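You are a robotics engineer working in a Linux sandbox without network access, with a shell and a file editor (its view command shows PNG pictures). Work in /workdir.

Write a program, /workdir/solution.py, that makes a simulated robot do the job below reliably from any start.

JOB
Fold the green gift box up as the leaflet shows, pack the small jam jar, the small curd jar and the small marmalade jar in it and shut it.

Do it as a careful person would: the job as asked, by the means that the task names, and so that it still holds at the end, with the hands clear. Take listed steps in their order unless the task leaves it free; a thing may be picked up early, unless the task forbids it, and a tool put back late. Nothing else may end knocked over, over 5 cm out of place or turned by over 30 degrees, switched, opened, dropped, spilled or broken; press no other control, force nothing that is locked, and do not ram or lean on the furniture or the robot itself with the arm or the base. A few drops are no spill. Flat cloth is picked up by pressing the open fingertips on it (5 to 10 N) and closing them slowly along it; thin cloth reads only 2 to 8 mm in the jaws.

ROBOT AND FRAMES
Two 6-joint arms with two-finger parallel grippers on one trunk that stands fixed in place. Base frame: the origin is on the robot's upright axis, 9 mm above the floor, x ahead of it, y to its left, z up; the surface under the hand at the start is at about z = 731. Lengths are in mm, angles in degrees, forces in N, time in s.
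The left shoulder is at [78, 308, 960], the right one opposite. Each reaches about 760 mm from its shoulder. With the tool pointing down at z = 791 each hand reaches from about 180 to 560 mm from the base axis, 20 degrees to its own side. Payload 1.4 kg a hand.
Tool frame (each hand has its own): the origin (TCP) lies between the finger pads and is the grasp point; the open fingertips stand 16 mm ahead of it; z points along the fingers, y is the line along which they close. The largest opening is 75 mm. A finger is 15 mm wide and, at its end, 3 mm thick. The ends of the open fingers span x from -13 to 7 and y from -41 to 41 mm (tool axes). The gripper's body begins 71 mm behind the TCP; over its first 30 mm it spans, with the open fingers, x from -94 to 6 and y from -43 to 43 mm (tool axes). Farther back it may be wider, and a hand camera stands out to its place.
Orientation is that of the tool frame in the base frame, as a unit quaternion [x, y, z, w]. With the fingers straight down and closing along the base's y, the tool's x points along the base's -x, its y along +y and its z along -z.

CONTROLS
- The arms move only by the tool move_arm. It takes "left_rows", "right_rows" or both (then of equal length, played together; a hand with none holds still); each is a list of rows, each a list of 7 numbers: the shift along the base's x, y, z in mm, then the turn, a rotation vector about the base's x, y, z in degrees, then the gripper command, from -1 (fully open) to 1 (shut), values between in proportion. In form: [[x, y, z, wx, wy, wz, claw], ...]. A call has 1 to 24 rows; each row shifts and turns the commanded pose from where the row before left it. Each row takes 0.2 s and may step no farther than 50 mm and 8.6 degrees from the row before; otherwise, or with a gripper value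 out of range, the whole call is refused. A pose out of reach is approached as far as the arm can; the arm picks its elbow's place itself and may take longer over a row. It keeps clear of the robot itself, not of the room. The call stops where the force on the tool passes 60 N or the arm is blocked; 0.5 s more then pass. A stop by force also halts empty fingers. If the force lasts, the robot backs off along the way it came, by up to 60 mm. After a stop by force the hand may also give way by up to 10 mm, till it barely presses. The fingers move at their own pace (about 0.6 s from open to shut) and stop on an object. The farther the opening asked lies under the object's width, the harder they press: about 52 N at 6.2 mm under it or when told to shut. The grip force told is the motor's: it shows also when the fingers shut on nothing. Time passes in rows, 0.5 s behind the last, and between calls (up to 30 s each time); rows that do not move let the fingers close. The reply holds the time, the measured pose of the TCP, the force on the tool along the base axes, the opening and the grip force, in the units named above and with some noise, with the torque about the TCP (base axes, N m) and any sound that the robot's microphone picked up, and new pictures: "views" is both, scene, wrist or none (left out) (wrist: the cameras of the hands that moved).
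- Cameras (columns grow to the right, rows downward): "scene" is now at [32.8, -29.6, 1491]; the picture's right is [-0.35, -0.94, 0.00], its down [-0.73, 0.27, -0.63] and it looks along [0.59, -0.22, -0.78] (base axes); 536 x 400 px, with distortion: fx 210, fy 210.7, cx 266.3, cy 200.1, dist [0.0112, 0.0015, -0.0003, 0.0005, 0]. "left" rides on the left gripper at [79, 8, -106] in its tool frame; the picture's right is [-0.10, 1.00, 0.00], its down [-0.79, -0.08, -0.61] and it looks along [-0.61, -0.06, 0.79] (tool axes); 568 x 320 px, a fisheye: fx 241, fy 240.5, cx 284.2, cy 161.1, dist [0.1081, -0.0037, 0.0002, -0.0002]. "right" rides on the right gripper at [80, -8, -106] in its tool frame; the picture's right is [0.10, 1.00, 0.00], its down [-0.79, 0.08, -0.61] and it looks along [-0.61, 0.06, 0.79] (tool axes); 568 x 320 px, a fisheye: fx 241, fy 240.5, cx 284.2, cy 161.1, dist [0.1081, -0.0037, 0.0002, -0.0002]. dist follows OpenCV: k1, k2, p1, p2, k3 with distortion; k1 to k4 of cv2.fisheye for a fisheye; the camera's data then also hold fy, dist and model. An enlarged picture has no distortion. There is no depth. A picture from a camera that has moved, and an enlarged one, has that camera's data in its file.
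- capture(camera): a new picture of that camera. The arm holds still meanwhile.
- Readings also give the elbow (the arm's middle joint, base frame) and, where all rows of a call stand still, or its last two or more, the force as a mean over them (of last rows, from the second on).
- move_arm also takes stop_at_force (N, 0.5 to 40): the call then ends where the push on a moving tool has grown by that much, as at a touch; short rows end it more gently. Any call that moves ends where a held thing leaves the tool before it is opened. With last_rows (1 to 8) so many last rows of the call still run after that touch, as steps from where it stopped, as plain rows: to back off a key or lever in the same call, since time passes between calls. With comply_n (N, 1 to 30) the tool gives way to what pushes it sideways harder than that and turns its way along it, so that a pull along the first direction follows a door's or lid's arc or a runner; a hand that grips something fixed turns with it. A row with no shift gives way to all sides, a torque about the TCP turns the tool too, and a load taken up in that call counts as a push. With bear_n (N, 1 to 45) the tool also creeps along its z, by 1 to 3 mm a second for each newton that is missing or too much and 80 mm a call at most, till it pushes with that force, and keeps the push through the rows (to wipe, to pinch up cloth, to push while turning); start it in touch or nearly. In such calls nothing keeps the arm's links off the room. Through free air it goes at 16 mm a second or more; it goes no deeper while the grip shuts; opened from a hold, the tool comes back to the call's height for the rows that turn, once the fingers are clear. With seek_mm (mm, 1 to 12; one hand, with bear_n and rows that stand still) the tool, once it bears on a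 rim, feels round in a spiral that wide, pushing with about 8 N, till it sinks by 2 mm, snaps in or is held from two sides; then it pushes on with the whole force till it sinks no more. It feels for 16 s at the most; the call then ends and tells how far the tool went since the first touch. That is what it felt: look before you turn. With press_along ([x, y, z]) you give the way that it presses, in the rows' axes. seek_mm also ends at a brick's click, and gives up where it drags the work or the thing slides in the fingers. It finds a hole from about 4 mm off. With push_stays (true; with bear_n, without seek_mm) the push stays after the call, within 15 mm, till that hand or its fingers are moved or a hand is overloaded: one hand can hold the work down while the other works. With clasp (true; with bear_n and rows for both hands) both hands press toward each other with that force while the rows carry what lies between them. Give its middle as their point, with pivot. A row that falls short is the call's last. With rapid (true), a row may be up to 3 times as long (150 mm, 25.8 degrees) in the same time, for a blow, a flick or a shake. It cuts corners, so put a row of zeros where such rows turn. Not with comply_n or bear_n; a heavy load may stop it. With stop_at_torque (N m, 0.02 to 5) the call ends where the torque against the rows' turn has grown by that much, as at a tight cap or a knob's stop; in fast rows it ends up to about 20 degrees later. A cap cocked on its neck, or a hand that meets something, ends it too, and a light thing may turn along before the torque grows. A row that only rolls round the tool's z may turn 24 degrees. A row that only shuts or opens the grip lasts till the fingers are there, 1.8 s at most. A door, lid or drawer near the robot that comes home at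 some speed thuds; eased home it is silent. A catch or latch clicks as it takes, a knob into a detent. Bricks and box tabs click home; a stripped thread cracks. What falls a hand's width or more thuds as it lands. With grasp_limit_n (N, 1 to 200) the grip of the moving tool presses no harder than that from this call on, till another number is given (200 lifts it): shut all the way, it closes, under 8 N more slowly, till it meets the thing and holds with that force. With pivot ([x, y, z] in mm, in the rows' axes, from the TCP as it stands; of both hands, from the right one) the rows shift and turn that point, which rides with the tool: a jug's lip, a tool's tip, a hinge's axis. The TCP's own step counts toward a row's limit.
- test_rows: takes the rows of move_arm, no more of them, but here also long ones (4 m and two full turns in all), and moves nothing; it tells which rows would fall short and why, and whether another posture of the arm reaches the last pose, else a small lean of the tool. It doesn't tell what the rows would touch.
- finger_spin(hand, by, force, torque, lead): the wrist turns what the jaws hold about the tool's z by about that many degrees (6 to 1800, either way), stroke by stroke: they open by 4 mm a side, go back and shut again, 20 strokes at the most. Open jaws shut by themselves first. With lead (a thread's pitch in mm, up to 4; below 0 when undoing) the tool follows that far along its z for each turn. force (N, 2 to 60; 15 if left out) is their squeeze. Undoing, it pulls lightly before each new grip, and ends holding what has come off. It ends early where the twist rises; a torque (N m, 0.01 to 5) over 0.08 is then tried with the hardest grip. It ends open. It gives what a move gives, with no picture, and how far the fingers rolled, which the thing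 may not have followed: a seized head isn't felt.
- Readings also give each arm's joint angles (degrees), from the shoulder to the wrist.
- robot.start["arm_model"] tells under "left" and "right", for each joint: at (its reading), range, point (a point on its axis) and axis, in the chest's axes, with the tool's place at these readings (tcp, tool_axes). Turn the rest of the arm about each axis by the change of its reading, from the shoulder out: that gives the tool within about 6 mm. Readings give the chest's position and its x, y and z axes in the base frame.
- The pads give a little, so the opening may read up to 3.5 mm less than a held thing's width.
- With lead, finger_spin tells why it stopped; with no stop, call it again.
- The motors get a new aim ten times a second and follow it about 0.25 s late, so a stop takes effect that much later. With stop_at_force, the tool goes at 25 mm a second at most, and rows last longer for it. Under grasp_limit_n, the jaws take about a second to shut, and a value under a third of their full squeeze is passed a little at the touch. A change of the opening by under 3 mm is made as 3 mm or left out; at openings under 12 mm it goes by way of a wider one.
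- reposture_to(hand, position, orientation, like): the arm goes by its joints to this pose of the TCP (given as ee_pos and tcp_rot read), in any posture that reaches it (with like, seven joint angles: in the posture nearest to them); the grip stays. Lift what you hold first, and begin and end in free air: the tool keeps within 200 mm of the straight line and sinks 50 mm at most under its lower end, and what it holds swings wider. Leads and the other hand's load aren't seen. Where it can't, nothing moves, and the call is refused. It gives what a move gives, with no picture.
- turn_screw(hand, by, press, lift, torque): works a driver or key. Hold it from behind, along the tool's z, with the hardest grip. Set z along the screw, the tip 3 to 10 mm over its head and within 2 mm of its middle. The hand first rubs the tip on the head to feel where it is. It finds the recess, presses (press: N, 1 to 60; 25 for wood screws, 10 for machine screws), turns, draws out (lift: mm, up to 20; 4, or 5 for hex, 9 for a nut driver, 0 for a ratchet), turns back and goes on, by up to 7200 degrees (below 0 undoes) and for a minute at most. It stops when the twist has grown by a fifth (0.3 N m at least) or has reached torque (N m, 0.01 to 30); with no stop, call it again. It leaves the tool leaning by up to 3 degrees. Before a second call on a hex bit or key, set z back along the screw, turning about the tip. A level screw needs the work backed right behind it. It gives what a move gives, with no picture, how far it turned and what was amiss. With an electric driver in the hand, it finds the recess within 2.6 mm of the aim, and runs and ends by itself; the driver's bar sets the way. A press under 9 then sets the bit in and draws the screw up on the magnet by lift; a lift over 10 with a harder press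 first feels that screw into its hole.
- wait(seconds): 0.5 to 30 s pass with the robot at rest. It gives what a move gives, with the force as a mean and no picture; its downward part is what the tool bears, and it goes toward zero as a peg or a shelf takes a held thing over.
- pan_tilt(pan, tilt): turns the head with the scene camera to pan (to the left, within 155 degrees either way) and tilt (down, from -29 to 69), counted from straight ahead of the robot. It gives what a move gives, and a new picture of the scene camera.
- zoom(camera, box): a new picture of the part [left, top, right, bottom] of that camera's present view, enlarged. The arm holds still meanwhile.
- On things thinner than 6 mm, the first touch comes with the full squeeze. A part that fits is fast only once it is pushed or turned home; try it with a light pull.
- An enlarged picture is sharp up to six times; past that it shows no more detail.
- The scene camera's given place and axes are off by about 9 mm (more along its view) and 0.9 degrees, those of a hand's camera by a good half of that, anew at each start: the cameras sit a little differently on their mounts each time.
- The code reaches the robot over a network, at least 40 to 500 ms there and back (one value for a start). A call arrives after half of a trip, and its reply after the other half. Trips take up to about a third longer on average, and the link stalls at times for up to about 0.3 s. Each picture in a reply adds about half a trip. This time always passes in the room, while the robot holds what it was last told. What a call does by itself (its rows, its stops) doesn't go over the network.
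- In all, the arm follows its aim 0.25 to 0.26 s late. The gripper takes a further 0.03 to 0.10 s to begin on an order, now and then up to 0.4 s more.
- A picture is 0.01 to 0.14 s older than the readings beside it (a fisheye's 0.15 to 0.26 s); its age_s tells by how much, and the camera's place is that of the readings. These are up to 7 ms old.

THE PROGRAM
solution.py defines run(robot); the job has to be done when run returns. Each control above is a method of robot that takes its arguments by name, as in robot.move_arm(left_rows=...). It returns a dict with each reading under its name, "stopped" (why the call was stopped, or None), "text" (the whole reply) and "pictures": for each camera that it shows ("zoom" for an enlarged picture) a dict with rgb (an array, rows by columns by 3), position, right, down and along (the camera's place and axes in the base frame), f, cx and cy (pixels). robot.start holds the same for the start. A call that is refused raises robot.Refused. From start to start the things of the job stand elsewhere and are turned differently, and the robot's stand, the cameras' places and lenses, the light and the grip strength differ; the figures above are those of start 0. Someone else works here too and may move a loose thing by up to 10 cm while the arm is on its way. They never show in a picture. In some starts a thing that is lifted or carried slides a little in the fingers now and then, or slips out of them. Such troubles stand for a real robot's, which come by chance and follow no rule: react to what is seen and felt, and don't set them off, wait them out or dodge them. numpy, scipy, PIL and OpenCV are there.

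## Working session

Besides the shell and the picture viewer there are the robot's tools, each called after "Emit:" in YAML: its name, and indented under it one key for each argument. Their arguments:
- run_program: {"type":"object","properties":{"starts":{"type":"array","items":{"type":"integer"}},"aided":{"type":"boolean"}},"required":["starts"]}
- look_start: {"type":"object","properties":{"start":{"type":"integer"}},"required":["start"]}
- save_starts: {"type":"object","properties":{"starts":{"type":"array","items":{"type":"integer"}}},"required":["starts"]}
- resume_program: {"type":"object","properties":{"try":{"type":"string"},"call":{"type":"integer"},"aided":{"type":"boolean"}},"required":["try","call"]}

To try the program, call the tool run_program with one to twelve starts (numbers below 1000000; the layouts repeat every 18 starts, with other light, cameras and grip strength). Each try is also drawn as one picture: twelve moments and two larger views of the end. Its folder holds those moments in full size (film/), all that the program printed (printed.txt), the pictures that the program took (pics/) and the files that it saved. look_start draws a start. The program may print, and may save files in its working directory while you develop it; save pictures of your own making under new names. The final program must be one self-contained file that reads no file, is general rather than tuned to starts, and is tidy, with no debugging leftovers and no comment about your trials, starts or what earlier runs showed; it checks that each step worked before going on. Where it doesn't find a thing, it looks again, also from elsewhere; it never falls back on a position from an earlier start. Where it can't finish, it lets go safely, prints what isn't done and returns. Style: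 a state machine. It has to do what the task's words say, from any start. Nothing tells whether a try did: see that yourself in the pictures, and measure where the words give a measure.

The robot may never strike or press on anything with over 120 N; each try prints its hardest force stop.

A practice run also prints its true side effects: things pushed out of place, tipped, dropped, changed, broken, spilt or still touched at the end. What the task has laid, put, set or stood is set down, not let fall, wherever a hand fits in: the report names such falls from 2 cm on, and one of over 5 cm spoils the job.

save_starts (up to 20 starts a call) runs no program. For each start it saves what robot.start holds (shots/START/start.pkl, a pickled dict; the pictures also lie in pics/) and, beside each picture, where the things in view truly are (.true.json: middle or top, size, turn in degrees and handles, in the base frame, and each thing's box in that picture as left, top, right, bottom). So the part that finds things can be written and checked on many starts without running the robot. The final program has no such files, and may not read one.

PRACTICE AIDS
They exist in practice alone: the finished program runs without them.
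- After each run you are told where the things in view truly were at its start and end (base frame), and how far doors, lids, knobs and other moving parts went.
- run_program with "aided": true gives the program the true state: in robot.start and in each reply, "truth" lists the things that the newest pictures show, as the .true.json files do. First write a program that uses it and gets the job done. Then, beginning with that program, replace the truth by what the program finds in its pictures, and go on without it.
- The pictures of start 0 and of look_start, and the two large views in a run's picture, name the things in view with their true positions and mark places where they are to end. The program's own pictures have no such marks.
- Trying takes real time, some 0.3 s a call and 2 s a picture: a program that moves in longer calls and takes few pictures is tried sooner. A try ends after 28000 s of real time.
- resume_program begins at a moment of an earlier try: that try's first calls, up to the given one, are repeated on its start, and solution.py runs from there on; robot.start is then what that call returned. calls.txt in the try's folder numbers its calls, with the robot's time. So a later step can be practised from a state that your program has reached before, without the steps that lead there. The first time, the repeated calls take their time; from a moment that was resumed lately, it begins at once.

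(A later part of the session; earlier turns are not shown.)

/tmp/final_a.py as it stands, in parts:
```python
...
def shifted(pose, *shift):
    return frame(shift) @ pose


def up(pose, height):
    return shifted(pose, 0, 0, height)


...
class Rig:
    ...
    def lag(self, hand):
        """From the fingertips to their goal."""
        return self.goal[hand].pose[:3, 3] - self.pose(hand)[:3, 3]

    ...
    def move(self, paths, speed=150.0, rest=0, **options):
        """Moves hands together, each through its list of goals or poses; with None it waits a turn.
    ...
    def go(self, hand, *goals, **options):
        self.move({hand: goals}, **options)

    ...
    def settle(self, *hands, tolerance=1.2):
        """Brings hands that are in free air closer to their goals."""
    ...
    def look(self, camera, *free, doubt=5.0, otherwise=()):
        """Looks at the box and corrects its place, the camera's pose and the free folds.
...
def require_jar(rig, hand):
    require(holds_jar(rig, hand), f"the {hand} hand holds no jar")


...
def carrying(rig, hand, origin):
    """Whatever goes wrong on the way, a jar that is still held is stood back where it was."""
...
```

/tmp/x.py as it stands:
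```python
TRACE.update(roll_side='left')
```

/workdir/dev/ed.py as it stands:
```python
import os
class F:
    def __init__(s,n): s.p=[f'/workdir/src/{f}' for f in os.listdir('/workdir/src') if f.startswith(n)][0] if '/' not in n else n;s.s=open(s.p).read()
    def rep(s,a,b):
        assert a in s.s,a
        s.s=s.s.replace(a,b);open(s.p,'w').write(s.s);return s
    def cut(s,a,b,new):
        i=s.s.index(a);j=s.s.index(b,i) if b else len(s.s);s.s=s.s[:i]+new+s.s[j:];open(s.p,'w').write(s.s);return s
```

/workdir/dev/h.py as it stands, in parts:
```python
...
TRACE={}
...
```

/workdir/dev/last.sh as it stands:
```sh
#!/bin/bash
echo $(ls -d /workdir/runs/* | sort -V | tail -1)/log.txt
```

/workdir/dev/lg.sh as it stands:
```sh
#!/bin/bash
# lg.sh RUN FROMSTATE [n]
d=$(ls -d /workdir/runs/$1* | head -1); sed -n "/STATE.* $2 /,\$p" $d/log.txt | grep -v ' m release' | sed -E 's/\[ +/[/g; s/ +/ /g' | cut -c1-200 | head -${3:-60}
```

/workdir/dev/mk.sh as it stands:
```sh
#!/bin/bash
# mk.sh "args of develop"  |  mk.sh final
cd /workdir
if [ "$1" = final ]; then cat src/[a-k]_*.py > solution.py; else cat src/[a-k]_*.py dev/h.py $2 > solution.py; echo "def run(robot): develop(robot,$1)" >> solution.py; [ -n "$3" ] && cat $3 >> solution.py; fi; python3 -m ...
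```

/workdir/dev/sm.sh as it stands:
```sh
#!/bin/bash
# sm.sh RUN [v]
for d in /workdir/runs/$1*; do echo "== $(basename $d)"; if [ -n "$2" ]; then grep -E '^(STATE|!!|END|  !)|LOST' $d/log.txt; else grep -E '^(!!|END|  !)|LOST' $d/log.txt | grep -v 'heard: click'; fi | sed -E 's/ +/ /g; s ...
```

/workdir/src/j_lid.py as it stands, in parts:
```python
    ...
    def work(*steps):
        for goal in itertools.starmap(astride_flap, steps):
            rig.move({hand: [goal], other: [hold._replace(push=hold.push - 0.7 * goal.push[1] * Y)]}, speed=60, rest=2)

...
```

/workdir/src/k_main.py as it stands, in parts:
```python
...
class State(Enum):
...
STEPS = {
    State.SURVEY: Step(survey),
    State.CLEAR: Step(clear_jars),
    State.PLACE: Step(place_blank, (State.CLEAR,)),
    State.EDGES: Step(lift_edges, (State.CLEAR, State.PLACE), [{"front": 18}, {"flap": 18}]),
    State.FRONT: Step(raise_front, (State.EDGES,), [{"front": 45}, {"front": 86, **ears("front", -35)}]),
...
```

```bash
cd /workdir && python3 - <<'E'
import sys
sys.path.insert(0,'dev')
from ed import F
F('i_').rep('''    with carrying(rig, hand, here):
        rig.go(hand, up(here, 60), halfway, up(inside, 85))
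        require_jar(rig, hand)
        rig.look(hand)
        rig.go(hand, up(inside, 72), up(inside, 48), speed=80)
        rig.settle(hand, tolerance=2)
''','''    roomy = shifted(inside, 0.1 * slot[0], 0, 0)
    with carrying(rig, hand, here):
        rig.go(hand, up(here, 60), halfway, up(roomy, 85))
        require_jar(rig, hand)
        rig.look(hand)
        rig.go(hand, up(roomy, 72), up(roomy, 48), speed=80)
        rig.settle(hand, tolerance=2)
        rig.go(hand, up(roomy, 20), speed=50)
''')
F('k_').rep("TRIES = 4","TRIES = 6")
E
cat src/j_lid.py; dev/sm.sh 161_start77 v
```

```text
# ---------------------------------------------------------------- leaflet step 6: wings and flap

def lid_frames(lid, **folds):
    return panel_frames({"back": 89, "lid": lid, **{name.replace("_", " "): angle for name, angle in folds.items()}})


def fold_wings(job):
    """Both wings are pinched; each is folded in turn while the other steadies the lid."""
    rig = job.rig

    def grip(hand, angle, skew=0, back=0):
        T = lid_frames(rig.folds["lid"], right_wing=angle)["right wing"] @ about(vec(WING_X + 38, 0, 1.5), -skew * Y)
        return sided(hand, backed(T @ pointing((WING_X + 24, LID_Y + 58, 1.5), vec(cos(25), sin(25), 0), X), back))

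    def reach(hand, back=0):
        angle = rig.folds[f"{hand} wing"]
        return grip(hand, angle, max(0, 35 - angle), back)

    rig.travel({hand: beside(hand) for hand in HANDS})
    rig.move({hand: [Goal(reach(hand, 65), 56)] for hand in HANDS})
    for hand in HANDS:
        rig.look(hand, "lid", doubt=4)
    rig.move({hand: [reach(hand), None, Goal(grip(hand, 35), 0)] for hand in HANDS}, speed=100, rest=3)
    turns = {"left": (60, 85, 112, 112, 85, 58, 55, 55, 58), "right": (35, 35, 35, 35, 60, 85, 112, 112, 85)}
    for hand in HANDS:
        require_card(rig, hand)
    rig.move({hand: [Goal(grip(hand, angle), push=-2 * Z) for angle in turns[hand]] for hand in HANDS}, speed=100)
    rig.move({hand: [grip(hand, 57), Goal(grip(hand, 55), 36), None, grip(hand, 55, back=75)] for hand in HANDS},
             speed=100)
    rig.folds.update({f"{hand} wing": 55 for hand in HANDS})
    rig.expect_box(6, 2)
    for hand in HANDS:
        rig.look(hand, "lid", f"{hand} wing")
        require_fold(rig, f"{hand} wing", 35, 95)


def fold_flap(job):
    """The open fingers draw the lid upright, where the flap can't slip out of them, and then fold it far over."""
    rig, hand, other = job.rig, "right", "left"

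    def grip(lid, angle, skew=0, back=0):
        T = lid_frames(lid, flap=angle)["flap"] @ about(vec(0, END_Y - 12, 1.5), skew * X)
        return backed(T @ pointing((40, END_Y - 24, 1.5), vec(sin(42), cos(42), 0), X), back)

    def astride(lid, lean, back=0):
        return grip(lid, rig.folds["flap"], max(0, lean - lid - rig.folds["flap"]), back)

    rig.travel({side: beside(side) for side in HANDS})
    press(rig, other, sided(other, hand_pose((87, -14, 66), 25, (18, -12))), 18)
    rig.go(hand, Goal(astride(rig.folds["lid"], 55, 110), 50), astride(rig.folds["lid"], 30, 60))
    rig.look(hand, "lid", "flap", doubt=4)
    lid, upright = rig.folds["lid"], astride(0, 20)
    rig.go(hand, astride(lid, 30), None, astride(lid / 2, 25), upright, Goal(upright, 0), speed=100, rest=3)
    require_card(rig, hand)
    rig.go(hand, grip(-18, 40), grip(-36, 70), grip(-52, 100), grip(-60, 128), speed=100, rest=1)
    rig.go(hand, *[grip(*step) for step in ((-52, 100), (-35, 68), (-10, 64), (16, 58), (2, 62))],
           Goal(grip(2, 62), 36), None, grip(2, 62, 0, 40), up(grip(2, 62, -15, 40), 35), speed=100)
    rig.folds.update(lid=-8, flap=65)
    lift_off(rig, other, 60)
    rig.move({side: [beside(side)] for side in HANDS})
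    rig.look(hand, "lid", "flap", doubt=6)
    require_fold(rig, "flap", job.choice((61, 59, 54, 45)), 100)


# ---------------------------------------------------------------- leaflet step 7: the lid

LID_PLACES = [dict(lid=38, flap=62), dict(lid=56, flap=52), dict(lid=72, flap=103), dict(lid=81, flap=98),
              dict(lid=91, flap=88)]


def look_at_lid(rig):
    """Seen from low beside the box, the lid stands out against what is behind it."""
    hand = "left" if heading(rig.box) < -98 else "right"
    rig.travel({side: beside(side) for side in HANDS})
    rig.travel({hand: Goal(sided(hand, hand_pose((150, -25, 40), 90, (66, -20))), FULL_OPENING)})
    rig.look(hand, "lid", "flap", doubt=6, otherwise=LID_PLACES)
    rig.travel({hand: beside(hand)})


def lid_corner(hand, lid, lean, x, gap, span, inward=0.0, closing=0.0, rise=33, lever=63):
    """One finger behind the lid, the other on the outside of its wing. The wrist can't follow the lid far back."""
    tip = vec(x, LID_Y + lever, -gap)
    T = lid_frames(lid)["lid"] @ about(tip, max(0, -12 - lid) * X + lean * Y)
    pose = T @ pointing(tip + span / 2 * Z, vec(cos(rise), sin(rise), 0), Y)
    return sided(hand, Goal(pose, span, -vec(inward, closing * cos(lid), closing * sin(lid))))


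def hold_end(rig, hand):
    press(rig, hand, sided(hand, hand_pose((88, -4, 66), 70, (26, -8))), 26)


WAY_OVER_WING = ((0, 125, 13, 46), (5, 68, 9, 46, 2), (8, 52, 5, 36, 2), (8, 50, 0, 25, 1.5))


def clamping(hand, lid, down):
    goal = lid_corner(hand, lid, *WAY_OVER_WING[-1])
    return goal._replace(push=goal.push - down * Z)


def clamp_wing(rig, hand):
    """Folds a wing so far over that its spring clamps the lid between the fingers."""
    rig.go(hand, beside(hand), lid_corner(hand, rig.folds["lid"], -2, 165, 11, 46))
    rig.look(hand, "lid", f"{hand} wing", doubt=4)
    rig.go(hand, *[lid_corner(hand, rig.folds["lid"], *step) for step in WAY_OVER_WING], clamping(hand, 2, 2), speed=80)
    rig.folds.update({f"{hand} wing": 148, "lid": 0})


def unclamp_wing(rig, hand, lid, lean):
    rig.go(hand, *[lid_corner(hand, lid, lean, *step[1:4]) for step in WAY_OVER_WING[-2::-1]], beside(hand), speed=80)
    rig.folds.update({f"{hand} wing": 85, "lid": lid - 5})
    rig.look(hand, "lid", f"{hand} wing", doubt=6)


def lead_wings_in(rig, hand, other):
    """Both hands clamp their wings and lead them into the box; the other hand then lets go.

    The wing that is clamped last is softened first, since it would else shove the box into the first clamp.
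    """
    if rig.folds[f"{hand} wing"] < 70:
        hold_end(rig, other)
        clamp_wing(rig, hand)
        unclamp_wing(rig, hand, 0, 5)
        lift_off(rig, other, 60)
        rig.go(other, beside(other))
    hold_front(rig, hand)
    clamp_wing(rig, other)
    let_go(rig, hand)
    clamp_wing(rig, hand)
    rig.expect_box(8, 2)
    rig.look(hand, "lid")
    require(abs(rig.lag(hand)[0]) < 16, "the box has slid out of a clamp")
    rig.move({side: [clamping(side, lid, 3) for lid in (2, 18, 34, 50, 64, 64, 64, 58)] for side in HANDS}, speed=60)
    rig.expect_box(10, 3)
    unclamp_wing(rig, other, 50, 20)
    require_fold(rig, f"{other} wing", 80, 110)


def lower_lid(job):
    """With the wings inside, one hand holds the box while the other creases the lid, which would else spring open."""
    rig, hand, other = job.rig, "right", "left"

    def over_lid(lid):
        return [(lid, 45, 140, 33, 70, 0, 0, 28), (lid, 50, 70, 9, 70, 0, 0, 28, 80)]

    if wings_inside(rig) and rig.folds["lid"] > 28:
        return
    rig.travel({side: beside(side) for side in HANDS})
    if wings_inside(rig):
        way_in = over_lid(rig.folds["lid"] - 5)
    else:
        lead_wings_in(rig, hand, other)
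        require_fold(rig, "lid", job.choice((42, 40, 34, 30)), 75)
        lid = np.clip(rig.folds["lid"] + 3, 38, 48)
        lever = carry(inverse(lid_frames(lid)["lid"]), rig.pose(hand)[:3, 3])[1] - LID_Y
        way_in = [(lid, 20, 56, 2, 38, 1, 2.2, 33, lever), (lid - 2, 45, 60, 3, 62, 0, 1.6, 30, 76)]
    hold_end(rig, other)
    creasing = [(48, 55, 48, 3, 70, 0, 1.6, 28, 88), (78, 55, 48, 3, 70, 0, job.choice((3.3, 4.5, 6)), 22, 76)]
    rig.go(hand, *[lid_corner(hand, *step) for step in way_in + creasing], speed=80, rest=2)
    rig.go(hand, *[lid_corner(hand, *step) for step in ((52, 55, 56, 7, 70, 0, 0, 25, 78), *over_lid(42)[::-1])],
           beside(hand), speed=80)
    rig.folds.update({f"{hand} wing": 88, "lid": 40})
    rig.expect_box(4, 2)
    rig.look(hand, "lid", "flap", f"{hand} wing", doubt=6)
    lift_off(rig, other, 60)
    require(wings_inside(rig), "a wing has stayed outside")
    require_fold(rig, "lid", 28, 100)


def astride_flap(lid, flap, reach, behind, closing=0.0, folding=0.0, span=None):
    """One finger behind the flap's crease, the other on the flap or, with a span, level in front of it."""
    frames = lid_frames(lid, flap=flap)
    rear = carry(frames["lid"], (28, FLAP_Y - behind, -2))
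    fore = rear - span * vec(0, cos(6), sin(6)) if span else carry(frames["flap"], (28, FLAP_Y + reach, -1))
    rear[2] = max(rear[2], fore[2] - 10)
    across = unit(fore - rear)
    wrist = vec(0.5, 0, 1) - across * across[2]
    return Goal(pointing((rear + fore) / 2, wrist, X), min(FULL_OPENING, np.linalg.norm(fore - rear)),
                closing * frames["lid"][:3, 2] + folding * (frames["flap"][:3, 2] - 0.2 * X))


def raise_lid(rig, hand):
    """Lifts the lid by a finger under its flap, so that the flap's edge will pass over the front wall."""
    def under(lid, x, gap, force=0.0):
        T = lid_frames(lid, flap=rig.folds["flap"])["flap"]
        return Goal(hand_pose(carry(T, (x, FLAP_Y + 26, BOARD + gap)), 90, (58, -12)), 0, -force * T[:3, 2])

    lid = rig.folds["lid"]
    rig.go(hand, under(lid, 125, -5), under(lid, 95, 14))
    rig.go(hand, under(lid, 62, 16), under(36, 62, 10, 1.5), None, under(46, 62, 16), under(46, 125, 5), speed=60)
    rig.folds["lid"] = 47


def flap_edge(rig):
    return carry(panel_frames(rig.folds)["flap"], (0, END_Y, BOARD / 2))


def is_tucked(rig):
    _, y, z = flap_edge(rig)
    return y > -HALF_Y - 10 and z < WALL - 8


def tuck_flap(job):
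    """While the other hand holds the box, the flap is squeezed toward the lid and led down inside the front wall."""
    rig, hand, other = job.rig, "right", "left"
    if is_tucked(rig):
        return
    rig.travel({side: beside(side) for side in HANDS})
    hold_end(rig, other)
    hold = rig.goal[other]

    def work(*steps):
        for goal in itertools.starmap(astride_flap, steps):
            rig.move({hand: [goal], other: [hold._replace(push=hold.push - 0.7 * goal.push[1] * Y)]}, speed=60, rest=2)

    if rig.folds["lid"] > 52:
        raise_lid(rig, hand)
    above = up(astride_flap(rig.folds["lid"], rig.folds["flap"], 45, 34).pose, 25)
    rig.go(hand, Goal(shifted(above, 100, 0, 0), 70), above)
    rig.look(hand, "lid", "flap")
    lid, flap = rig.folds["lid"], rig.folds["flap"]
    low = max(lid, 40)
    work((lid, flap, 45, 34), (low, 82, 45, 40, 0, 1), (low + 1, 102, 45, 45, 0.5, 2.5), (low + 2, 122, 45, 45, 2.5, 4.5))
    rig.folds.update(lid=low + 11, flap=110)
    with contextlib.suppress(Trouble):
        rig.glance(hand, "lid", "flap")
    require(flap_edge(rig)[1] > -HALF_Y, "the flap wouldn't pass inside the front wall")
    work((60, 120, 45, 45, 4, 4.5), (76, 100, 0, 40, 4, 0, 58), (90, 90, 0, 40, 5, 0, 68), (91, 90, 0, 40, 10, 0, 68))
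    rig.go(hand, Goal(rig.pose(hand), FULL_OPENING))
    for side in (hand, other):
        lift_off(rig, side, 80)
    rig.folds.update(LID_PLACES[-1])
    look_at_lid(rig)
    require(is_tucked(rig), "the flap has stayed outside")


def press_lid(job):
    """The lid is let go slowly, so that the friction of its flap and wings can hold it."""
    rig, hand = job.rig, "right"
    home = hand_pose((0, -30, WALL + 2), 90, (10, -10))
    rig.travel({hand: Goal(up(home, 75), 0)})
    rig.go(hand, Goal(home, push=-2 * Z), speed=30)
    rig.go(hand, Goal(home, push=-job.choice((14, 20, 26)) * Z), speed=40, rest=5)
    rig.go(hand, up(rig.pose(hand), 14), speed=7)
    lift_off(rig, hand, 60)
    look_at_lid(rig)
    require_fold(rig, "lid", job.choice((86, 86, 84, 82)), 100)
== 161_start77
STATE 0 SURVEY box 425 128 39 
STATE 8 CLEAR box 425 128 39 jam[357, 434, 755] cur[539, 411, 755] mar[448, -106, 755]
STATE 24 PLACE box 425 128 39 jam[357, 434, 755] cur[539, 411, 755] mar[630, -268, 755]
STATE 117 EDGES box 392 8 -175 
 238 LOST prise_up #47 [(11, 304), (23, 334)] box 391 -46 -179 
!! lift the blank's edges off the table: the box doesn't look as it should.
STATE 245 RECOVER box 391 -46 -179 
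STATE 248 CLEAR box 391 -46 -179 jam[357, 434, 755] cur[539, 411, 755] mar[630, -268, 755]
STATE 252 PLACE box 391 -46 -179 jam[357, 434, 755] cur[539, 411, 755] mar[630, -268, 755]
STATE 269 EDGES box 403 -5 -175 
 ! 305 stopped in row 2 (right hand): the held thing left the tool; the commanded pose is now the measured one
!! lift the blank's edges off the table: the front panel stands at 5 degrees.
STATE 401 RECOVER box 395 -41 -176 front=5
STATE 404 CLEAR box 395 -41 -176 jam[357, 434, 755] cur[539, 411, 755] mar[630, -268, 755]
STATE 408 PLACE box 395 -41 -176 jam[357, 434, 755] cur[539, 411, 755] mar[630, -268, 755]
STATE 424 EDGES box 387 -10 -171 front=6
STATE 680 FRONT box 403 -15 -175 flap=13
STATE 695 BACK box 405 -14 -175 front=85 lfe=-38 rfe=-38
STATE 717 TURN box 407 -9 -174 front=79 flap=10 back=84 lid=-36 lfe=-33 lbe=-37 rfe=-34 rbe=-37
STATE 727 EARS box 424 10 -88 front=85 rfe=-34 back=80 lid=-36 rbe=-37 lfe=-33 flap=10
!! fold the ears in: the right front ear panel stands at 7 degrees.
STATE 751 RECOVER box 439 16 -82 front=85 lfe=-33 back=80 lid=-36 lbe=-37 rfe=6 flap=10
STATE 754 TURN box 439 16 -82 lfe=-33 rfe=6
STATE 764 EARS box 424 10 -88 front=85 rfe=6 back=79 lid=-36 rbe=-36 lfe=-33 flap=10
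STATE 808 SIDES box 425 9 -88 lbe=82 rfe=90 front=67 lfe=90 rbe=87 back=62
STATE 839 LEFT_ROLL box 416 7 -86 rfe=90 lt=2 front=86 rbe=87 ro=36 lo=36 lfe=90 lbe=82
 ! 874 heard: click
STATE 877 RIGHT_ROLL box 406 -4 -83 lt=94 li=85 lo=90 lfe=89 lbe=89 lid=-36 front=88
 ! 902 heard: click
STATE 905 PACK box 402 -5 -84 rt=92 ri=87 ro=90 rfe=89 rbe=89 lid=-36 lt=94 front=89 back=89 jam[357, 434, 755] cur[539, 411, 755] mar[630, -268, 755]
STATE 982 WINGS box 402 -5 -84 rt=92 rfe=89 ro=90 lt=94 ri=87 lfe=89 lo=90 rbe=89 li=85 jam[403, 40, 758] cur[396, -7, 758] mar[414, -52, 758]
STATE 992 FLAP box 402 -5 -84 rw=54 lw=53 rt=92 lt=94 flap=10 rbe=89 lbe=89 ro=90 lo=90 lid=-38 ri=87
STATE 1006 LID box 403 -6 -83 lw=52 rw=54 rt=92 lt=94 ro=90 rfe=89 lo=90 lfe=89 ri=87 li=85 rbe=90
!! lower the lid with its wings inside: the lid panel stands at 40 degrees.
STATE 1045 RECOVER box 378 -15 -96 rw=86 rt=92 flap=63 ro=90 lid=16 ri=87 rfe=90 rbe=90 lw=88 front=90 back=91
STATE 1052 TURN box 378 -15 -96 lw=88 rw=86 lt=94 rt=92 lo=90 ro=90 li=85 ri=87 flap=63 lid=16 front=90
STATE 1052 LID box 378 -15 -96 lw=88 rw=86 lt=94 rt=92 lo=90 ro=90 li=85 ri=87 flap=63 lid=16 front=90
STATE 1063 SQUARE box 378 -15 -96 lw=89 lt=94 lo=90 li=85 flap=63 lid=43 rw=88 rt=92 front=90 back=91 ro=90
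STATE 1068 TUCK box 416 6 -87 rw=88 lw=89 rt=92 lt=94 ro=90 lo=90 ri=87 li=85 flap=63 lid=41 front=90
!! tuck the flap in: the flap has stayed outside.
STATE 1101 RECOVER box 418 6 -86 rw=88 lw=89 rt=92 lt=94 flap=57 ro=90 lo=90 ri=87 li=85 lid=52 front=91
STATE 1108 LID box 418 6 -86 rw=88 lw=89 rt=92 lt=94 lo=90 ro=90 li=85 ri=87 flap=57 lid=52 front=91 back=91
STATE 1108 SQUARE box 418 6 -86 rw=88 lw=89 rt=92 lt=94 lo=90 ro=90 li=85 ri=87 flap=57 lid=52 front=91 back=91
STATE 1108 TUCK box 418 6 -86 rw=88 lw=89 rt=92 lt=94 lo=90 ro=90 li=85 ri=87 flap=57 lid=52 front=91 back=91
!! tuck the flap in: the flap wouldn't pass inside the front wall.
STATE 1128 RECOVER box 440 6 -78 flap=64 lw=89 lt=94 lid=52 rw=88 lo=90 li=85 rt=92 front=91 ri=87 ro=90 back=90
STATE 1135 LID box 440 6 -78 lw=89 rw=88 lt=94 rt=92 lo=90 ro=90 lfe=90 li=85 ri=87 flap=64 lid=52 front=91 back=90
STATE 1135 SQUARE box 440 6 -78 lw=89 rw=88 lt=94 rt=92 lo=90 ro=90 lfe=90 li=85 ri=87 flap=64 lid=52 front=91 back=90
STATE 1135 TUCK box 440 6 -78 lw=89 rw=88 lt=94 rt=92 lo=90 ro=90 lfe=90 li=85 ri=87 flap=64 lid=52 front=91 back=90
!! tuck the flap in: the flap has stayed outside.
STATE 1168 RECOVER box 442 7 -77 lw=89 lt=94 rw=88 rt=92 flap=54 lo=90 lfe=90 li=85 ro=90 ri=87 lid=53 front=91 back=91
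STATE 1175 LID box 442 7 -77 lw=89 lt=94 rw=88 rt=92 lo=90 lfe=90 ro=90 li=85 ri=87 flap=54 lid=53 front=91 back=91
STATE 1175 SQUARE box 442 7 -77 lw=89 lt=94 rw=88 rt=92 lo=90 lfe=90 ro=90 li=85 ri=87 flap=54 lid=53 front=91 back=91
STATE 1175 TUCK box 442 7 -77 lw=89 lt=94 rw=88 rt=92 lo=90 lfe=90 ro=90 li=85 ri=87 flap=54 lid=53 front=91 back=91
!! tuck the flap in: the flap wouldn't pass inside the front wall.
END 1195 None box 464 11 -68 flap=64 lw=89 lt=94 lid=53 rw=88 lo=90 li=85 lfe=90 rt=92 front=91 ri=87 ro=90 back=90 cpu 490
```

```bash
cd /workdir && dev/lg.sh 161_start77 TUCK 60; echo; dev/lg.sh 160_start113 TUCK 32; dev/mk.sh "resume=('161_start77',1068),until='SHUT',most=1" <(echo "TRACE.update(tuck_flap='scene')")
```

```text
STATE 1068 TUCK box 416 6 -87 rw=88 lw=89 rt=92 lt=94 ro=90 lo=90 ri=87 li=85 flap=63 lid=41 front=90
 1069 m tuck_flap L[-191 -16 139] lag[1 1 1] F[0 0 0] w0.0 R[190 -15 141] lag[0 0 -1] F[0 0 1] w0.0
 1070 m press L[-89 -4 79] lag[1 0 1] F[1 0 -1] w0.0
 1071 look press l #253 140/185 err[-1.1 -9.6] -2.2
 1072 m press L[-90 -6 66] lag[2 2 0] F[2 0 -4] w0.0
 1073 m press L[-95 -8 60] lag[7 4 6] F[1 0 -26] w0.0
 1074 m tuck_flap R[27 -16 156] lag[1 -4 0] F[0 0 0] w70.0
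 1075 look tuck_flap r #254 115/134 err[-3. -9.7] -2.0 lid=40/41 flap=63/63
 1076 m tuck_flap R[27 -20 129] lag[1 -1 1] F[0 0 -1] w70.0 L[-94 -6 61] lag[6 2 5] F[1 0 -26] w0.0
 1077 m tuck_flap R[27 -19 113] lag[1 3 4] F[0 1 -1] w70.0 L[-94 -6 61] lag[6 2 5] F[1 -1 -26] w0.0
 1078 m tuck_flap R[29 -17 104] lag[-1 6 4] F[0 2 0] w61.2 L[-95 -7 60] lag[7 3 6] F[1 -1 -26] w0.0
 1079 m tuck_flap R[30 -19 94] lag[-2 14 8] F[0 4 -1] w49.6 L[-95 -7 60] lag[7 3 6] F[1 -2 -26] w0.0
 1080 look glance r #255 81/102 err[1. -14.4] -2.4 lid=61/62 flap=110/97
 1081 m tuck_flap R[29 -29 73] lag[-1 15 10] F[0 5 -2] w49.8 L[-95 -7 59] lag[7 3 7] F[1 -2 -25] w0.0
 1082 m tuck_flap R[30 -35 76] lag[-2 2 4] F[0 -1 -3] w57.0 L[-93 -4 62] lag[5 0 4] F[1 1 -26] w0.0
 1083 m tuck_flap R[30 -40 65] lag[-2 -1 0] F[-2 1 -7] w68.0 L[-94 -5 61] lag[6 1 5] F[1 0 -26] w0.0
 1084 m tuck_flap R[30 -41 63] lag[-2 0 1] F[-1 0 -11] w68.0 L[-94 -5 61] lag[6 1 5] F[1 0 -26] w0.0
 1085 m tuck_flap R[31 -38 65] lag[-1 -2 -3] F[-1 0 -2] w75.0
 1086 m lift_off R[30 -38 86] lag[1 -1 -1] F[0 0 1] w75.0
 1087 m lift_off R[32 -38 146] lag[-1 0 -1] F[0 0 1] w75.0
 1088 m lift_off L[-91 -5 82] lag[-3 0 -1] F[-1 0 1] w0.0
 1089 m lift_off L[-92 -6 142] lag[-1 1 0] F[-1 0 1] w0.0
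 1090 m look_at_lid L[-189 -14 140] lag[-1 -1 0] F[-1 0 1] w0.0 R[189 -17 140] lag[1 2 0] F[0 0 1] w75.0
 1091 m look_at_lid R[150 -27 39] lag[0 2 1] F[0 0 0] w75.0
 1092 look look_at_lid r #256 173/192 err[0.4 -9.3] -2.4 lid=52/52 flap=57/57
 1093 m look_at_lid R[190 -13 139] lag[0 -2 1] F[1 -1 2] w75.0
!! Trying to tuck the flap in: the flap has stayed outside.
STATE 1101 RECOVER box 418 6 -86 rw=88 lw=89 rt=92 lt=94 flap=57 ro=90 lo=90 ri=87 li=85 lid=52 front=91
 1102 m search_box L[-447 -155 239] lag[0 -1 1] F[0 0 0] w14.0 R[431 -181 241] lag[1 0 -1] F[0 0 -1] w75.0
 1104 look search_box s #262 148/174 err[-2. -9.3] -1.9 lid=52 flap=57
 1105 m look_at_lid L[-191 -16 138] lag[1 1 2] F[1 0 -1] w14.0 R[189 -14 140] lag[1 -1 0] F[-1 0 -1] w75.0
 1106 m look_at_lid R[150 -26 39] lag[0 1 1] F[0 0 0] w75.0
 1107 look look_at_lid r #269 170/203 err[-0.3 -9. ] -2.0 lid=51/52 flap=60/57
 1108 m look_at_lid R[190 -15 139] lag[0 0 1] F[1 -1 2] w75.0
STATE 1108 LID box 418 6 -86 rw=88 lw=89 rt=92 lt=94 lo=90 ro=90 li=85 ri=87 flap=57 lid=52 front=91 back=91
STATE 1108 SQUARE box 418 6 -86 rw=88 lw=89 rt=92 lt=94 lo=90 ro=90 li=85 ri=87 flap=57 lid=52 front=91 back=91
STATE 1108 TUCK box 418 6 -86 rw=88 lw=89 rt=92 lt=94 lo=90 ro=90 li=85 ri=87 flap=57 lid=52 front=91 back=91
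 1109 m tuck_flap L[-190 -14 139] lag[0 -1 1] F[1 0 -1] w14.0 R[189 -14 141] lag[1 -1 -1] F[1 0 1] w75.0
 1110 m press L[-88 -4 82] lag[0 0 -2] F[2 0 -2] w0.0
 1111 look press l #275 130/180 err[-0.4 -9.5] -2.1
 1112 m press L[-90 -5 67] lag[2 1 -1] F[2 0 -4] w0.0
 1113 m press L[-96 -7 59] lag[8 3 7] F[1 0 -26] w0.0
 1114 m tuck_flap R[27 -30 139] lag[1 -1 -1] F[0 0 -1] w72.0
 1115 look tuck_flap r #277 109/121 err[-2.7 -9. ] -2.1 lid=50/51 flap=57/57
 1116 m tuck_flap R[28 -31 115] lag[0 1 0] F[-1 0 -1] w72.0 L[-94 -4 61] lag[6 0 5] F[2 0 -27] w0.0
 1117 m tuck_flap R[30 -27 103] lag[-2 3 2] F[0 1 0] w68.0 L[-95 -5 60] lag[7 1 6] F[1 -1 -26] w0.0
 1118 m tuck_flap R[31 -23 93] lag[-3 6 3] F[-1 3 -1] w61.4 L[-95 -6 59] lag[7 2 7] F[1 -2 -26] w0.0
 1119 m tuck_flap R[32 -24 84] lag[-4 14 8] F[-1 5 -2] w49.4 L[-95 -6 58] lag[7 2 8] F[1 -2 -25] w0.0
 1120 look glance r #278 104/122 err[1.3 -16.4] -2.8 lid=70/70 flap=91/91
!! Trying to tuck the flap in: the flap wouldn't pass inside the front wall.
STATE 1128 RECOVER box 440 6 -78 flap=64 lw=89 lt=94 lid=52 rw=88 lo=90 li=85 rt=92 front=91 ri=87 ro=90 back=90
 1129 m search_box L[-447 -152 240] lag[-2 2 0] F[-1 0 0] w14.0 R[432 -180 240] lag[-1 0 0] F[0 0 2] w63.2
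 1131 look search_box s #279 177/209 err[-0.3 -9.7] -1.7 lid=51 flap=63
 1132 m look_at_lid L[-190 -15 142] lag[0 0 -2] F[2 1 -3] w14.0 R[190 -14 140] lag[0 -1 0] F[-1 0 0] w63.2
 1133 m look_at_lid R[150 -26 39] lag[0 1 1] F[0 0 0] w75.0
 1134 look look_at_lid r #286 167/190 err[-0.6 -8.8] -1.8 lid=51/52 flap=64/64
 1135 m look_at_lid R[189 -13 141] lag[1 -2 -1] F[1 -1 1] w75.0
STATE 1135 LID box 440 6 -78 lw=89 rw=88 lt=94 rt=92 lo=90 ro=90 lfe=90 li=85 ri=87 flap=64 lid=52 front=91 back=90
STATE 1135 SQUARE box 440 6 -78 lw=89 rw=88 lt=94 rt=92 lo=90 ro=90 lfe=90 li=85 ri=87 flap=64 lid=52 front=91 back=90
STATE 1135 TUCK box 440 6 -78 lw=89 rw=88 lt=94 rt=92 lo=90 ro=90 lfe=90 li=85 ri=87 flap=64 lid=52 front=91 back=90

STATE 553 TUCK box 414 -41 -91 lw=88 lt=94 lo=90 li=85 lfe=90 flap=65 lid=41 lbe=90 rw=88 rt=92 front=90
 554 m tuck_flap L[-192 -14 139] lag[2 -1 1] F[0 0 0] w0.0 R[191 -16 141] lag[-1 1 -1] F[0 1 -1] w69.8
 555 m press L[-87 -7 79] lag[-1 3 1] F[0 0 -1] w0.0
 556 look press l #131 214/245 err[-2.1 12.3] -0.1
 557 m press L[-90 -7 66] lag[2 3 0] F[2 0 -4] w0.0
 558 m press L[-93 -7 59] lag[5 3 7] F[1 0 -26] w0.0
 559 m tuck_flap R[28 -21 151] lag[0 1 1] F[0 0 0] w69.8
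 560 look tuck_flap r #132 109/122 err[-3.9 13.5] -0.3 lid=40/41 flap=65/65
 561 m tuck_flap R[27 -22 129] lag[1 1 0] F[0 0 -1] w69.8 L[-93 -8 58] lag[5 4 8] F[1 0 -26] w0.0
 562 m tuck_flap R[28 -19 117] lag[0 3 0] F[0 1 -2] w69.8 L[-93 -9 59] lag[5 5 7] F[1 -1 -26] w0.0
 563 m tuck_flap R[29 -15 106] lag[-1 4 2] F[0 2 -1] w61.1 L[-94 -9 58] lag[6 5 8] F[1 -1 -26] w0.0
 564 m tuck_flap R[30 -14 97] lag[-2 9 6] F[-1 4 -2] w49.3 L[-94 -10 57] lag[6 6 9] F[1 -2 -25] w0.0
 565 look glance r #133 108/122 err[0. 6.9] -0.6 lid=51/53 flap=110/109
 566 m tuck_flap R[30 -22 76] lag[-2 8 7] F[1 2 -1] w49.0 L[-94 -10 57] lag[6 6 9] F[1 -2 -25] w0.0
 567 m tuck_flap R[31 -34 77] lag[-3 1 3] F[0 -2 -3] w58.3 L[-94 -6 60] lag[6 2 6] F[1 0 -26] w0.0
 568 m tuck_flap R[30 -39 63] lag[-2 -2 2] F[0 0 -5] w68.2 L[-94 -8 59] lag[6 4 7] F[1 0 -26] w0.0
 569 m tuck_flap R[32 -42 58] lag[-4 1 6] F[0 -1 -8] w68.5 L[-94 -8 59] lag[6 4 7] F[1 0 -26] w0.0
 570 m tuck_flap R[31 -40 60] lag[1 -1 -2] F[-1 1 -3] w75.0
 571 m lift_off R[32 -41 80] lag[-1 1 0] F[0 0 1] w75.0
 572 m lift_off R[32 -41 140] lag[-1 0 1] F[0 0 2] w75.0
 573 m lift_off L[-93 -7 80] lag[-1 0 -1] F[-1 0 1] w0.0
 574 m lift_off L[-92 -7 140] lag[-1 0 0] F[-1 0 1] w0.0
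 575 m look_at_lid L[-190 -15 140] lag[0 0 0] F[0 0 0] w0.0 R[189 -16 140] lag[1 1 0] F[0 0 1] w75.0
 576 m look_at_lid R[149 -27 40] lag[1 2 0] F[0 1 0] w75.0
 577 look look_at_lid r #134 202/228 err[-2.6 13.4] 0.2 lid=91 flap=88/88
 578 m look_at_lid R[192 -14 141] lag[-2 -1 -1] F[0 0 0] w75.0
STATE 578 SHUT box 416 -42 -91 lt=94 rt=92 lo=90 lfe=89 ro=90 lw=89 li=85 rfe=89 rw=89 ri=87 lbe=90
 579 m press_lid R[-2 -31 139] lag[2 1 1] F[1 0 0] w0.0
 580 m press_lid R[4 -35 61] lag[-4 5 4] F[-1 1 -2] w0.0
 581 m press_lid R[5 -37 58] lag[-5 7 7] F[0 0 -13] w0.0
 584 m press_lid R[6 -35 71] lag[-1 -3 1] F[0 0 1] w0.0
 585 m lift_off R[7 -32 90] lag[-1 -2 1] F[1 0 2] w0.0
```

```bash
cd /workdir && cp src/j_lid.py /tmp/j_lid_old.py && python3 - <<'E'
import sys
sys.path.insert(0,'dev')
from ed import F
F('j_').rep('''    def work(*steps):
        for goal in itertools.starmap(astride_flap, steps):
            rig.move({hand: [goal], other: [hold._replace(push=hold.push - 0.7 * goal.push[1] * Y)]}, speed=60, rest=2)
''','''    def work(*steps, firmness=0.0):
        """The push grows by firmness for each millimetre that the hand has fallen behind."""
        extra = np.zeros(3)
        for goal in itertools.starmap(astride_flap, steps):
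            goal = goal._replace(push=goal.push + extra)
            rig.move({hand: [goal], other: [hold._replace(push=hold.push - 0.7 * goal.push[1] * Y)]}, speed=60, rest=2)
            extra += firmness * rig.lag(hand) * (0, 1, 1.5)
''')
F('j_').rep('''    low = max(lid, 40)
    work((lid, flap, 45, 34), (low, 82, 45, 40, 0, 1), (low + 1, 102, 45, 45, 0.5, 2.5), (low + 2, 122, 45, 45, 2.5, 4.5))
''','''    low = np.clip(lid, 40, 44)
    work((lid, flap, 45, 34))
    work((low, 82, 45, 40, 0, 1), (low + 1, 98, 45, 45, 0.3, 2), (low + 1, 110, 45, 45, 1, 2.8),
         (low + 2, 122, 45, 45, 2.2, 3.5), firmness=0.1)
''')
E
echo "TRACE.update(tuck_flap='left')" > /tmp/x.py; dev/mk.sh "resume=('161_start77',1068),until='SHUT',most=1" /tmp/x.py
```

```text
(no output)
```

Emit:
resume_program:
  try: "161_start77"
  call: 1068
  aided: true

```text
start 77: the program ran to its end; ended at 1966 s after 38 calls; force stops 0; side effects: none; picture: runs/167_start77/film.png
truly, at the start (base frame, mm): green gift box middle [425.0, 128.0, 737.0], turned 39.0 degrees; small jam jar middle [357.0, 434.0, 755.0], turned 6.0 degrees; green gift box inside top [422.0, 131.0, 738.0], turned 39.0 degrees; small curd jar middle [539.0, 411.0, 755.0], turned 66.0 degrees; small marmalade jar middle [448.0, -106.0, 755.0], turned -112.0 degrees; green gift box left inner wall middle [274.0, 7.0, 737.0], turned to -0.0 degrees (shut 90.0, open 0.0); green gift box left wall top middle [300.0, 28.0, 737.0], turned to -0.0 degrees (shut 90.0, open 0.0); green gift box left outer wall middle [327.0, 50.0, 737.0], turned to -0.0 degrees (shut 90.0, open 0.0); green gift box left front ear middle [388.0, -6.0, 737.0], turned to -0.0 degrees (shut 90.0, open 0.0); green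 gift box left back ear middle [286.0, 121.0, 737.0], turned to 0.0 degrees (shut 90.0, open 0.0); green gift box left lid wing middle [240.0, 190.0, 737.0], turned to 0.0 degrees (shut 90.0, open 0.0); green gift box lid middle [321.0, 256.0, 737.0], turned to -0.0 degrees (shut 90.0, open 0.0); green gift box tuck flap middle [273.0, 317.0, 737.0], turned to -0.0 degrees (shut 90.0, open 0.0); green gift box front wall middle [477.0, 64.0, 737.0], turned to 0.0 degrees (shut 90.0, open 0.0); green gift box back wall middle [372.0, 193.0, 737.0], turned to -0.0 degrees (shut 90.0, open 0.0); green gift box right lid wing middle [403.0, 322.0, 737.0], turned to 0.0 degrees (shut 90.0, open 0.0)
truly, at the end (base frame, mm): green gift box right wall top middle [424.0, -85.0, 800.0], turned to 92.3 degrees (shut 90.0, open 0.0); green gift box left wall top middle [412.0, 95.0, 800.0], turned to 94.1 degrees (shut 90.0, open 0.0); green gift box right outer wall middle [424.0, -88.0, 769.0], turned to 89.6 degrees (shut 90.0, open 0.0); green gift box left outer wall middle [412.0, 99.0, 769.0], turned to 89.6 degrees (shut 90.0, open 0.0); green gift box right lid wing middle [425.0, -77.0, 774.0], turned to 89.0 degrees (shut 90.0, open 0.0); green gift box left lid wing middle [414.0, 88.0, 775.0], turned to 89.0 degrees (shut 90.0, open 0.0); green gift box right inner wall middle [423.0, -81.0, 769.0], turned to 87.1 degrees (shut 90.0, open 0.0); green gift box left inner wall middle [412.0, 92.0, 769.0], turned to 85.3 degrees (shut 90.0, open 0.0); green gift box lid middle [418.0, 5.0, 798.0], turned to 91.5 degrees (shut 90.0, open 0.0); green gift box tuck flap middle [369.0, 2.0, 767.0], turned to 88.1 degrees (shut 90.0, open 0.0); green gift box front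 wall middle [366.0, 2.0, 768.0], turned to 89.3 degrees (shut 90.0, open 0.0); green gift box back wall middle [469.0, 9.0, 768.0], turned to 91.1 degrees (shut 90.0, open 0.0); leaflet middle [809.0, 58.0, 868.0], turned -87.0 degrees
truly, parts that move: green gift box left inner wall turns from 90 (shut) to 0 (open) degrees: -0 at the start, -0 to 109.9 on the way, 85.3 at the end; green gift box left wall top turns from 90 (shut) to 0 (open) degrees: -0 at the start, -0 to 94.1 on the way, 94.1 at the end; green gift box left outer wall turns from 90 (shut) to 0 (open) degrees: -0 at the start, -0 to 90.4 on the way, 89.6 at the end; green gift box left front ear turns from 90 (shut) to 0 (open) degrees: -0 at the start, -76.6 to 172 on the way, 89.4 at the end; green gift box left back ear turns from 90 (shut) to 0 (open) degrees: 0 at the start, -37.8 to 158.1 on the way, 89.5 at the end; green gift box left lid wing turns from 90 (shut) to 0 (open) degrees: 0 at the start, -3.8 to 149.1 on the way, 89 at the end; green gift box lid turns from 90 (shut) to 0 (open) degrees: -0 at the start, -58.2 to 91.5 on the way, 91.5 at the end; green gift box tuck flap turns from 90 (shut) to 0 (open) degrees: -0 at the start, -0 to 123.7 on the way, 88.1 at the end
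```

```bash
cd /workdir && cat > dev/tk.sh <<'E'
#!/bin/bash
sed -E 's/\[ +/[/g; s/ +/ /g; s/ (rw|lw|rt|lt|ro|lo|ri|li|lfe|rfe|lbe|rbe|front|back)=[-0-9]+//g; s/ L\[-[89][0-9] .*$//' $(dev/last.sh) | grep -vE 'm (lift_off|release|look_at_lid|press |search_box)' | cut -c1-150
E
chmod +x dev/tk.sh; dev/tk.sh
```

```text
STATE 1068 TUCK box 416 6 -87 flap=63 lid=41
 1069 m tuck_flap L[-191 -16 139] lag[1 1 1] F[0 0 0] w0.0 R[189 -14 141] lag[1 -1 -1] F[0 0 1] w0.0
 > 1070 box 416 6 -87
 1071 m press
 1072 look press l #0 126/169 err[-0.2 -10.3] -1.7
 1073 m press
 1074 m press
 1075 m tuck_flap R[25 -18 156] lag[3 -2 0] F[0 0 0] w70.0
 > 1076 box 416 6 -87 flap=63 lid=41
 1077 look tuck_flap r #2 113/131 err[-2.9 -9.1] -2.0 lid=40/41 flap=63/63
 1078 m tuck_flap R[27 -21 128] lag[1 1 3] F[0 0 0] w70.0
 > 1079 box 416 6 -87 flap=63 lid=41
 1080 m tuck_flap R[27 -19 114] lag[1 3 3] F[0 1 -1] w70.0
 > 1081 box 416 5 -87 flap=74 lid=46
 1082 m tuck_flap R[29 -15 107] lag[-1 3 2] F[0 2 0] w63.2
 > 1083 box 416 5 -87 flap=86 lid=52
 1084 m tuck_flap R[29 -12 104] lag[-1 4 2] F[-1 3 -1] w57.2
 > 1085 box 416 5 -87 flap=99 lid=53
 1086 m tuck_flap R[30 -11 99] lag[-2 6 4] F[-1 4 -1] w49.6
 > 1087 box 417 5 -87 flap=108 lid=57
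 1088 look glance r #3 95/120 err[2.1 -15.8] -1.4 lid=51/57 flap=112/108
 1089 m tuck_flap R[30 -20 75] lag[-2 6 8] F[1 1 1] w49.4
 > 1090 box 418 5 -86 flap=107 lid=71
 1091 m tuck_flap R[31 -35 77] lag[-3 2 3] F[0 -1 -3] w58.0
 > 1092 box 418 5 -86 flap=101 lid=76
 1093 m tuck_flap R[31 -39 62] lag[-3 -2 3] F[0 0 -5] w68.0
 > 1094 box 418 5 -86 flap=90 lid=89
 1095 m tuck_flap R[33 -42 59] lag[-5 1 6] F[0 -1 -9] w68.0
 > 1096 box 418 5 -86 flap=88 lid=92
 1097 m tuck_flap R[33 -41 61] lag[0 -1 -2] F[-1 1 -3] w74.8
 > 1098 box 418 5 -86 flap=88 lid=92
 1105 look look_at_lid r #4 200/214 err[1.5 -6.6] -2.6 lid=91 flap=88/88
STATE 1106 SHUT box 418 5 -86
END 1106 State.SHUT box 418 5 -86 cpu 17
```

```bash
cd /workdir && python3 - <<'E'
s=open('/tmp/j_lid_old.py').read()
a=s.index('def tuck_flap');b=s.index('def press_lid')
open('/tmp/x.py','w').write(s[a:b].replace('def tuck_flap','def tuck_old')+'''
TRACE.update(tuck_flap='left')
STEPS[State.TUCK]=STEPS[State.TUCK]._replace(work=lambda job:(tuck_old if job.failures[State.TUCK]==0 else tuck_flap)(job))
''')
E
echo "TRACE.update(raise_lid='left')" >> /tmp/x.py; dev/mk.sh "resume=('161_start77',1068),until='SHUT',most=2" /tmp/x.py
```

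```text
(no output)
```

Emit:
resume_program:
  try: "161_start77"
  call: 1068
  aided: true

```text
start 77: the program ran to its end; ended at 2124 s after 86 calls; force stops 0; side effects: none; picture: runs/168_start77/film.png
truly, at the start (base frame, mm): green gift box middle [425.0, 128.0, 737.0], turned 39.0 degrees; small jam jar middle [357.0, 434.0, 755.0], turned 6.0 degrees; green gift box inside top [422.0, 131.0, 738.0], turned 39.0 degrees; small curd jar middle [539.0, 411.0, 755.0], turned 66.0 degrees; small marmalade jar middle [448.0, -106.0, 755.0], turned -112.0 degrees; green gift box left inner wall middle [274.0, 7.0, 737.0], turned to -0.0 degrees (shut 90.0, open 0.0); green gift box left wall top middle [300.0, 28.0, 737.0], turned to -0.0 degrees (shut 90.0, open 0.0); green gift box left outer wall middle [327.0, 50.0, 737.0], turned to -0.0 degrees (shut 90.0, open 0.0); green gift box left front ear middle [388.0, -6.0, 737.0], turned to -0.0 degrees (shut 90.0, open 0.0); green gift box left back ear middle [286.0, 121.0, 737.0], turned to 0.0 degrees (shut 90.0, open 0.0); green gift box left lid wing middle [240.0, 190.0, 737.0], turned to 0.0 degrees (shut 90.0, open 0.0); green gift box lid middle [321.0, 256.0, 737.0], turned to -0.0 degrees (shut 90.0, open 0.0); green gift box tuck flap middle [273.0, 317.0, 737.0], turned to -0.0 degrees (shut 90.0, open 0.0); green gift box front wall middle [477.0, 64.0, 737.0], turned to 0.0 degrees (shut 90.0, open 0.0); green gift box back wall middle [372.0, 193.0, 737.0], turned to -0.0 degrees (shut 90.0, open 0.0); green gift box right lid wing middle [403.0, 322.0, 737.0], turned to 0.0 degrees (shut 90.0, open 0.0)
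truly, at the end (base frame, mm): green gift box middle [428.0, 6.0, 737.0], turned -80.0 degrees; green gift box inside top [432.0, 7.0, 738.0], turned -80.0 degrees; small curd jar middle [424.0, 5.0, 758.0], turned -25.0 degrees; small marmalade jar middle [444.0, -41.0, 758.0], turned -41.0 degrees; green gift box left lid wing middle [411.0, 87.0, 810.0], turned to 88.7 degrees (shut 90.0, open 0.0); green gift box right lid wing middle [439.0, -76.0, 810.0], turned to 88.2 degrees (shut 90.0, open 0.0); green gift box left wall top middle [413.0, 95.0, 800.0], turned to 94.0 degrees (shut 90.0, open 0.0); green gift box right wall top middle [444.0, -83.0, 800.0], turned to 92.2 degrees (shut 90.0, open 0.0); green gift box tuck flap middle [372.0, -4.0, 851.0], turned to 49.5 degrees (shut 90.0, open 0.0); green gift box left outer wall middle [413.0, 98.0, 769.0], turned to 89.6 degrees (shut 90.0, open 0.0); green gift box right outer wall middle [444.0, -86.0, 769.0], turned to 89.6 degrees (shut 90.0, open 0.0); green gift box left inner wall middle [414.0, 91.0, 769.0], turned to 85.3 degrees (shut 90.0, open 0.0); green gift box right inner wall middle [443.0, -79.0, 769.0], turned to 87.2 degrees (shut 90.0, open 0.0); green gift box lid middle [438.0, 8.0, 829.0], turned to 53.4 degrees (shut 90.0, open 0.0); green gift box front wall middle [378.0, -2.0, 768.0], turned to 90.7 degrees (shut 90.0, open 0.0); green gift box back wall middle [479.0, 15.0, 768.0], turned to 90.9 degrees (shut 90.0, open 0.0)
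truly, parts that move: green gift box left inner wall turns from 90 (shut) to 0 (open) degrees: -0 at the start, -0 to 85.4 on the way, 85.3 at the end; green gift box left wall top turns from 90 (shut) to 0 (open) degrees: -0 at the start, -0 to 94.1 on the way, 94 at the end; green gift box left outer wall turns from 90 (shut) to 0 (open) degrees: -0 at the start, -0 to 90.4 on the way, 89.6 at the end; green gift box left front ear turns from 90 (shut) to 0 (open) degrees: -0 at the start, -0 to -0 on the way, -0 at the end; green gift box left back ear turns from 90 (shut) to 0 (open) degrees: 0 at the start, 0 to 0 on the way, 0 at the end; green gift box left lid wing turns from 90 (shut) to 0 (open) degrees: 0 at the start, 0 to 89.1 on the way, 88.7 at the end; green gift box lid turns from 90 (shut) to 0 (open) degrees: -0 at the start, -0 to 86.5 on the way, 53.4 at the end; green gift box tuck flap turns from 90 (shut) to 0 (open) degrees: -0 at the start, -0 to 96.3 on the way, 49.5 at the end
Trying to tuck the flap in: the flap has stayed outside.
Trying to tuck the flap in: the flap has stayed outside.
```

```bash
cd /workdir && dev/tk.sh | grep -v tuck_old
```

```text
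STATE 1068 TUCK box 416 6 -87 flap=63 lid=41
 1070 m press
 1071 look press l #0 134/170 err[0.1 -10.3] -1.7
 1072 m press
 1073 m press
 1080 look glance r #3 80/100 err[1.9 -15.7] -2.3 lid=62/63 flap=110/96
 1092 look look_at_lid r #4 111/128 err[1. -8.7] -1.9 lid=51/52 flap=57/56
!! Trying to tuck the flap in: the flap has stayed outside.
STATE 1101 RECOVER box 419 6 -86 flap=56 lid=52
 1104 look search_box s #10 177/206 err[-2. -9.6] -1.5 lid=52 flap=58
 1107 look look_at_lid r #17 123/152 err[0.1 -8.6] -1.6 lid=50/52 flap=60/56
STATE 1108 LID box 419 6 -86 flap=56 lid=52
STATE 1108 SQUARE box 419 6 -86 flap=56 lid=52
STATE 1108 TUCK box 419 6 -86 flap=56 lid=52
 1109 m tuck_flap L[-189 -16 139] lag[-1 1 1] F[0 0 0] w14.0 R[190 -14 141] lag[0 -1 -1] F[1 0 1] w75.0
 > 1110 box 419 6 -86 flap=56 lid=52
 1111 m press
 1112 look press l #23 115/140 err[-0.3 -9.5] -1.6
 1113 m press
 1114 m press
 1115 m tuck_flap R[27 -30 138] lag[1 0 0] F[0 0 0] w72.0
 > 1116 box 419 6 -86 flap=56 lid=51
 1117 look tuck_flap r #24 108/116 err[-2.7 -10.2] -1.6 lid=50/51 flap=57/56
 1118 m tuck_flap R[28 -32 116] lag[0 1 0] F[-1 0 -1] w72.0
 > 1119 box 419 5 -86 flap=56 lid=51
 1120 m tuck_flap R[29 -23 110] lag[-1 3 2] F[0 1 0] w68.0
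 > 1121 box 419 5 -86 flap=67 lid=53
 1122 m tuck_flap R[30 -18 103] lag[-2 3 2] F[0 2 -1] w65.2
 > 1123 box 419 5 -86 lid=62 flap=74
 1124 m tuck_flap R[31 -19 98] lag[-3 8 3] F[-1 3 -1] w56.8
 > 1125 box 419 5 -86 lid=69 flap=75
 1126 m tuck_flap R[31 -11 96] lag[-3 4 3] F[-1 4 -1] w49.2
 > 1127 box 428 6 -80 lid=73 flap=75
 1128 LOST glance #25 [(54, 130), (64, 126)] box 428 6 -80 lid=73 flap=75
 1129 m tuck_flap R[35 -23 71] lag[-7 8 12] F[1 1 1] w49.0
 > 1130 box 429 6 -80 flap=75 lid=81
 1131 m tuck_flap R[35 -42 73] lag[-7 9 8] F[0 -1 -2] w58.4
 > 1132 box 429 6 -80 flap=63 lid=84
 1133 m tuck_flap R[33 -44 67] lag[-5 3 -1] F[-3 1 -9] w67.6
 > 1134 box 429 6 -80 flap=47 lid=86
 1135 m tuck_flap R[35 -45 64] lag[-7 4 0] F[-3 1 -14] w67.8
 > 1136 box 429 6 -80 flap=45 lid=86
 1137 m tuck_flap R[34 -44 68] lag[1 -1 -4] F[-1 0 -2] w75.0
 > 1138 box 429 6 -80 flap=48 lid=86
 1145 look look_at_lid r #27 142/165 err[0.2 -10.6] -2.6 lid=52/53 flap=51/50
!! Trying to tuck the flap in: the flap has stayed outside.
END 1154 State.RECOVER box 428 6 -80 flap=50 lid=53 cpu 101
```

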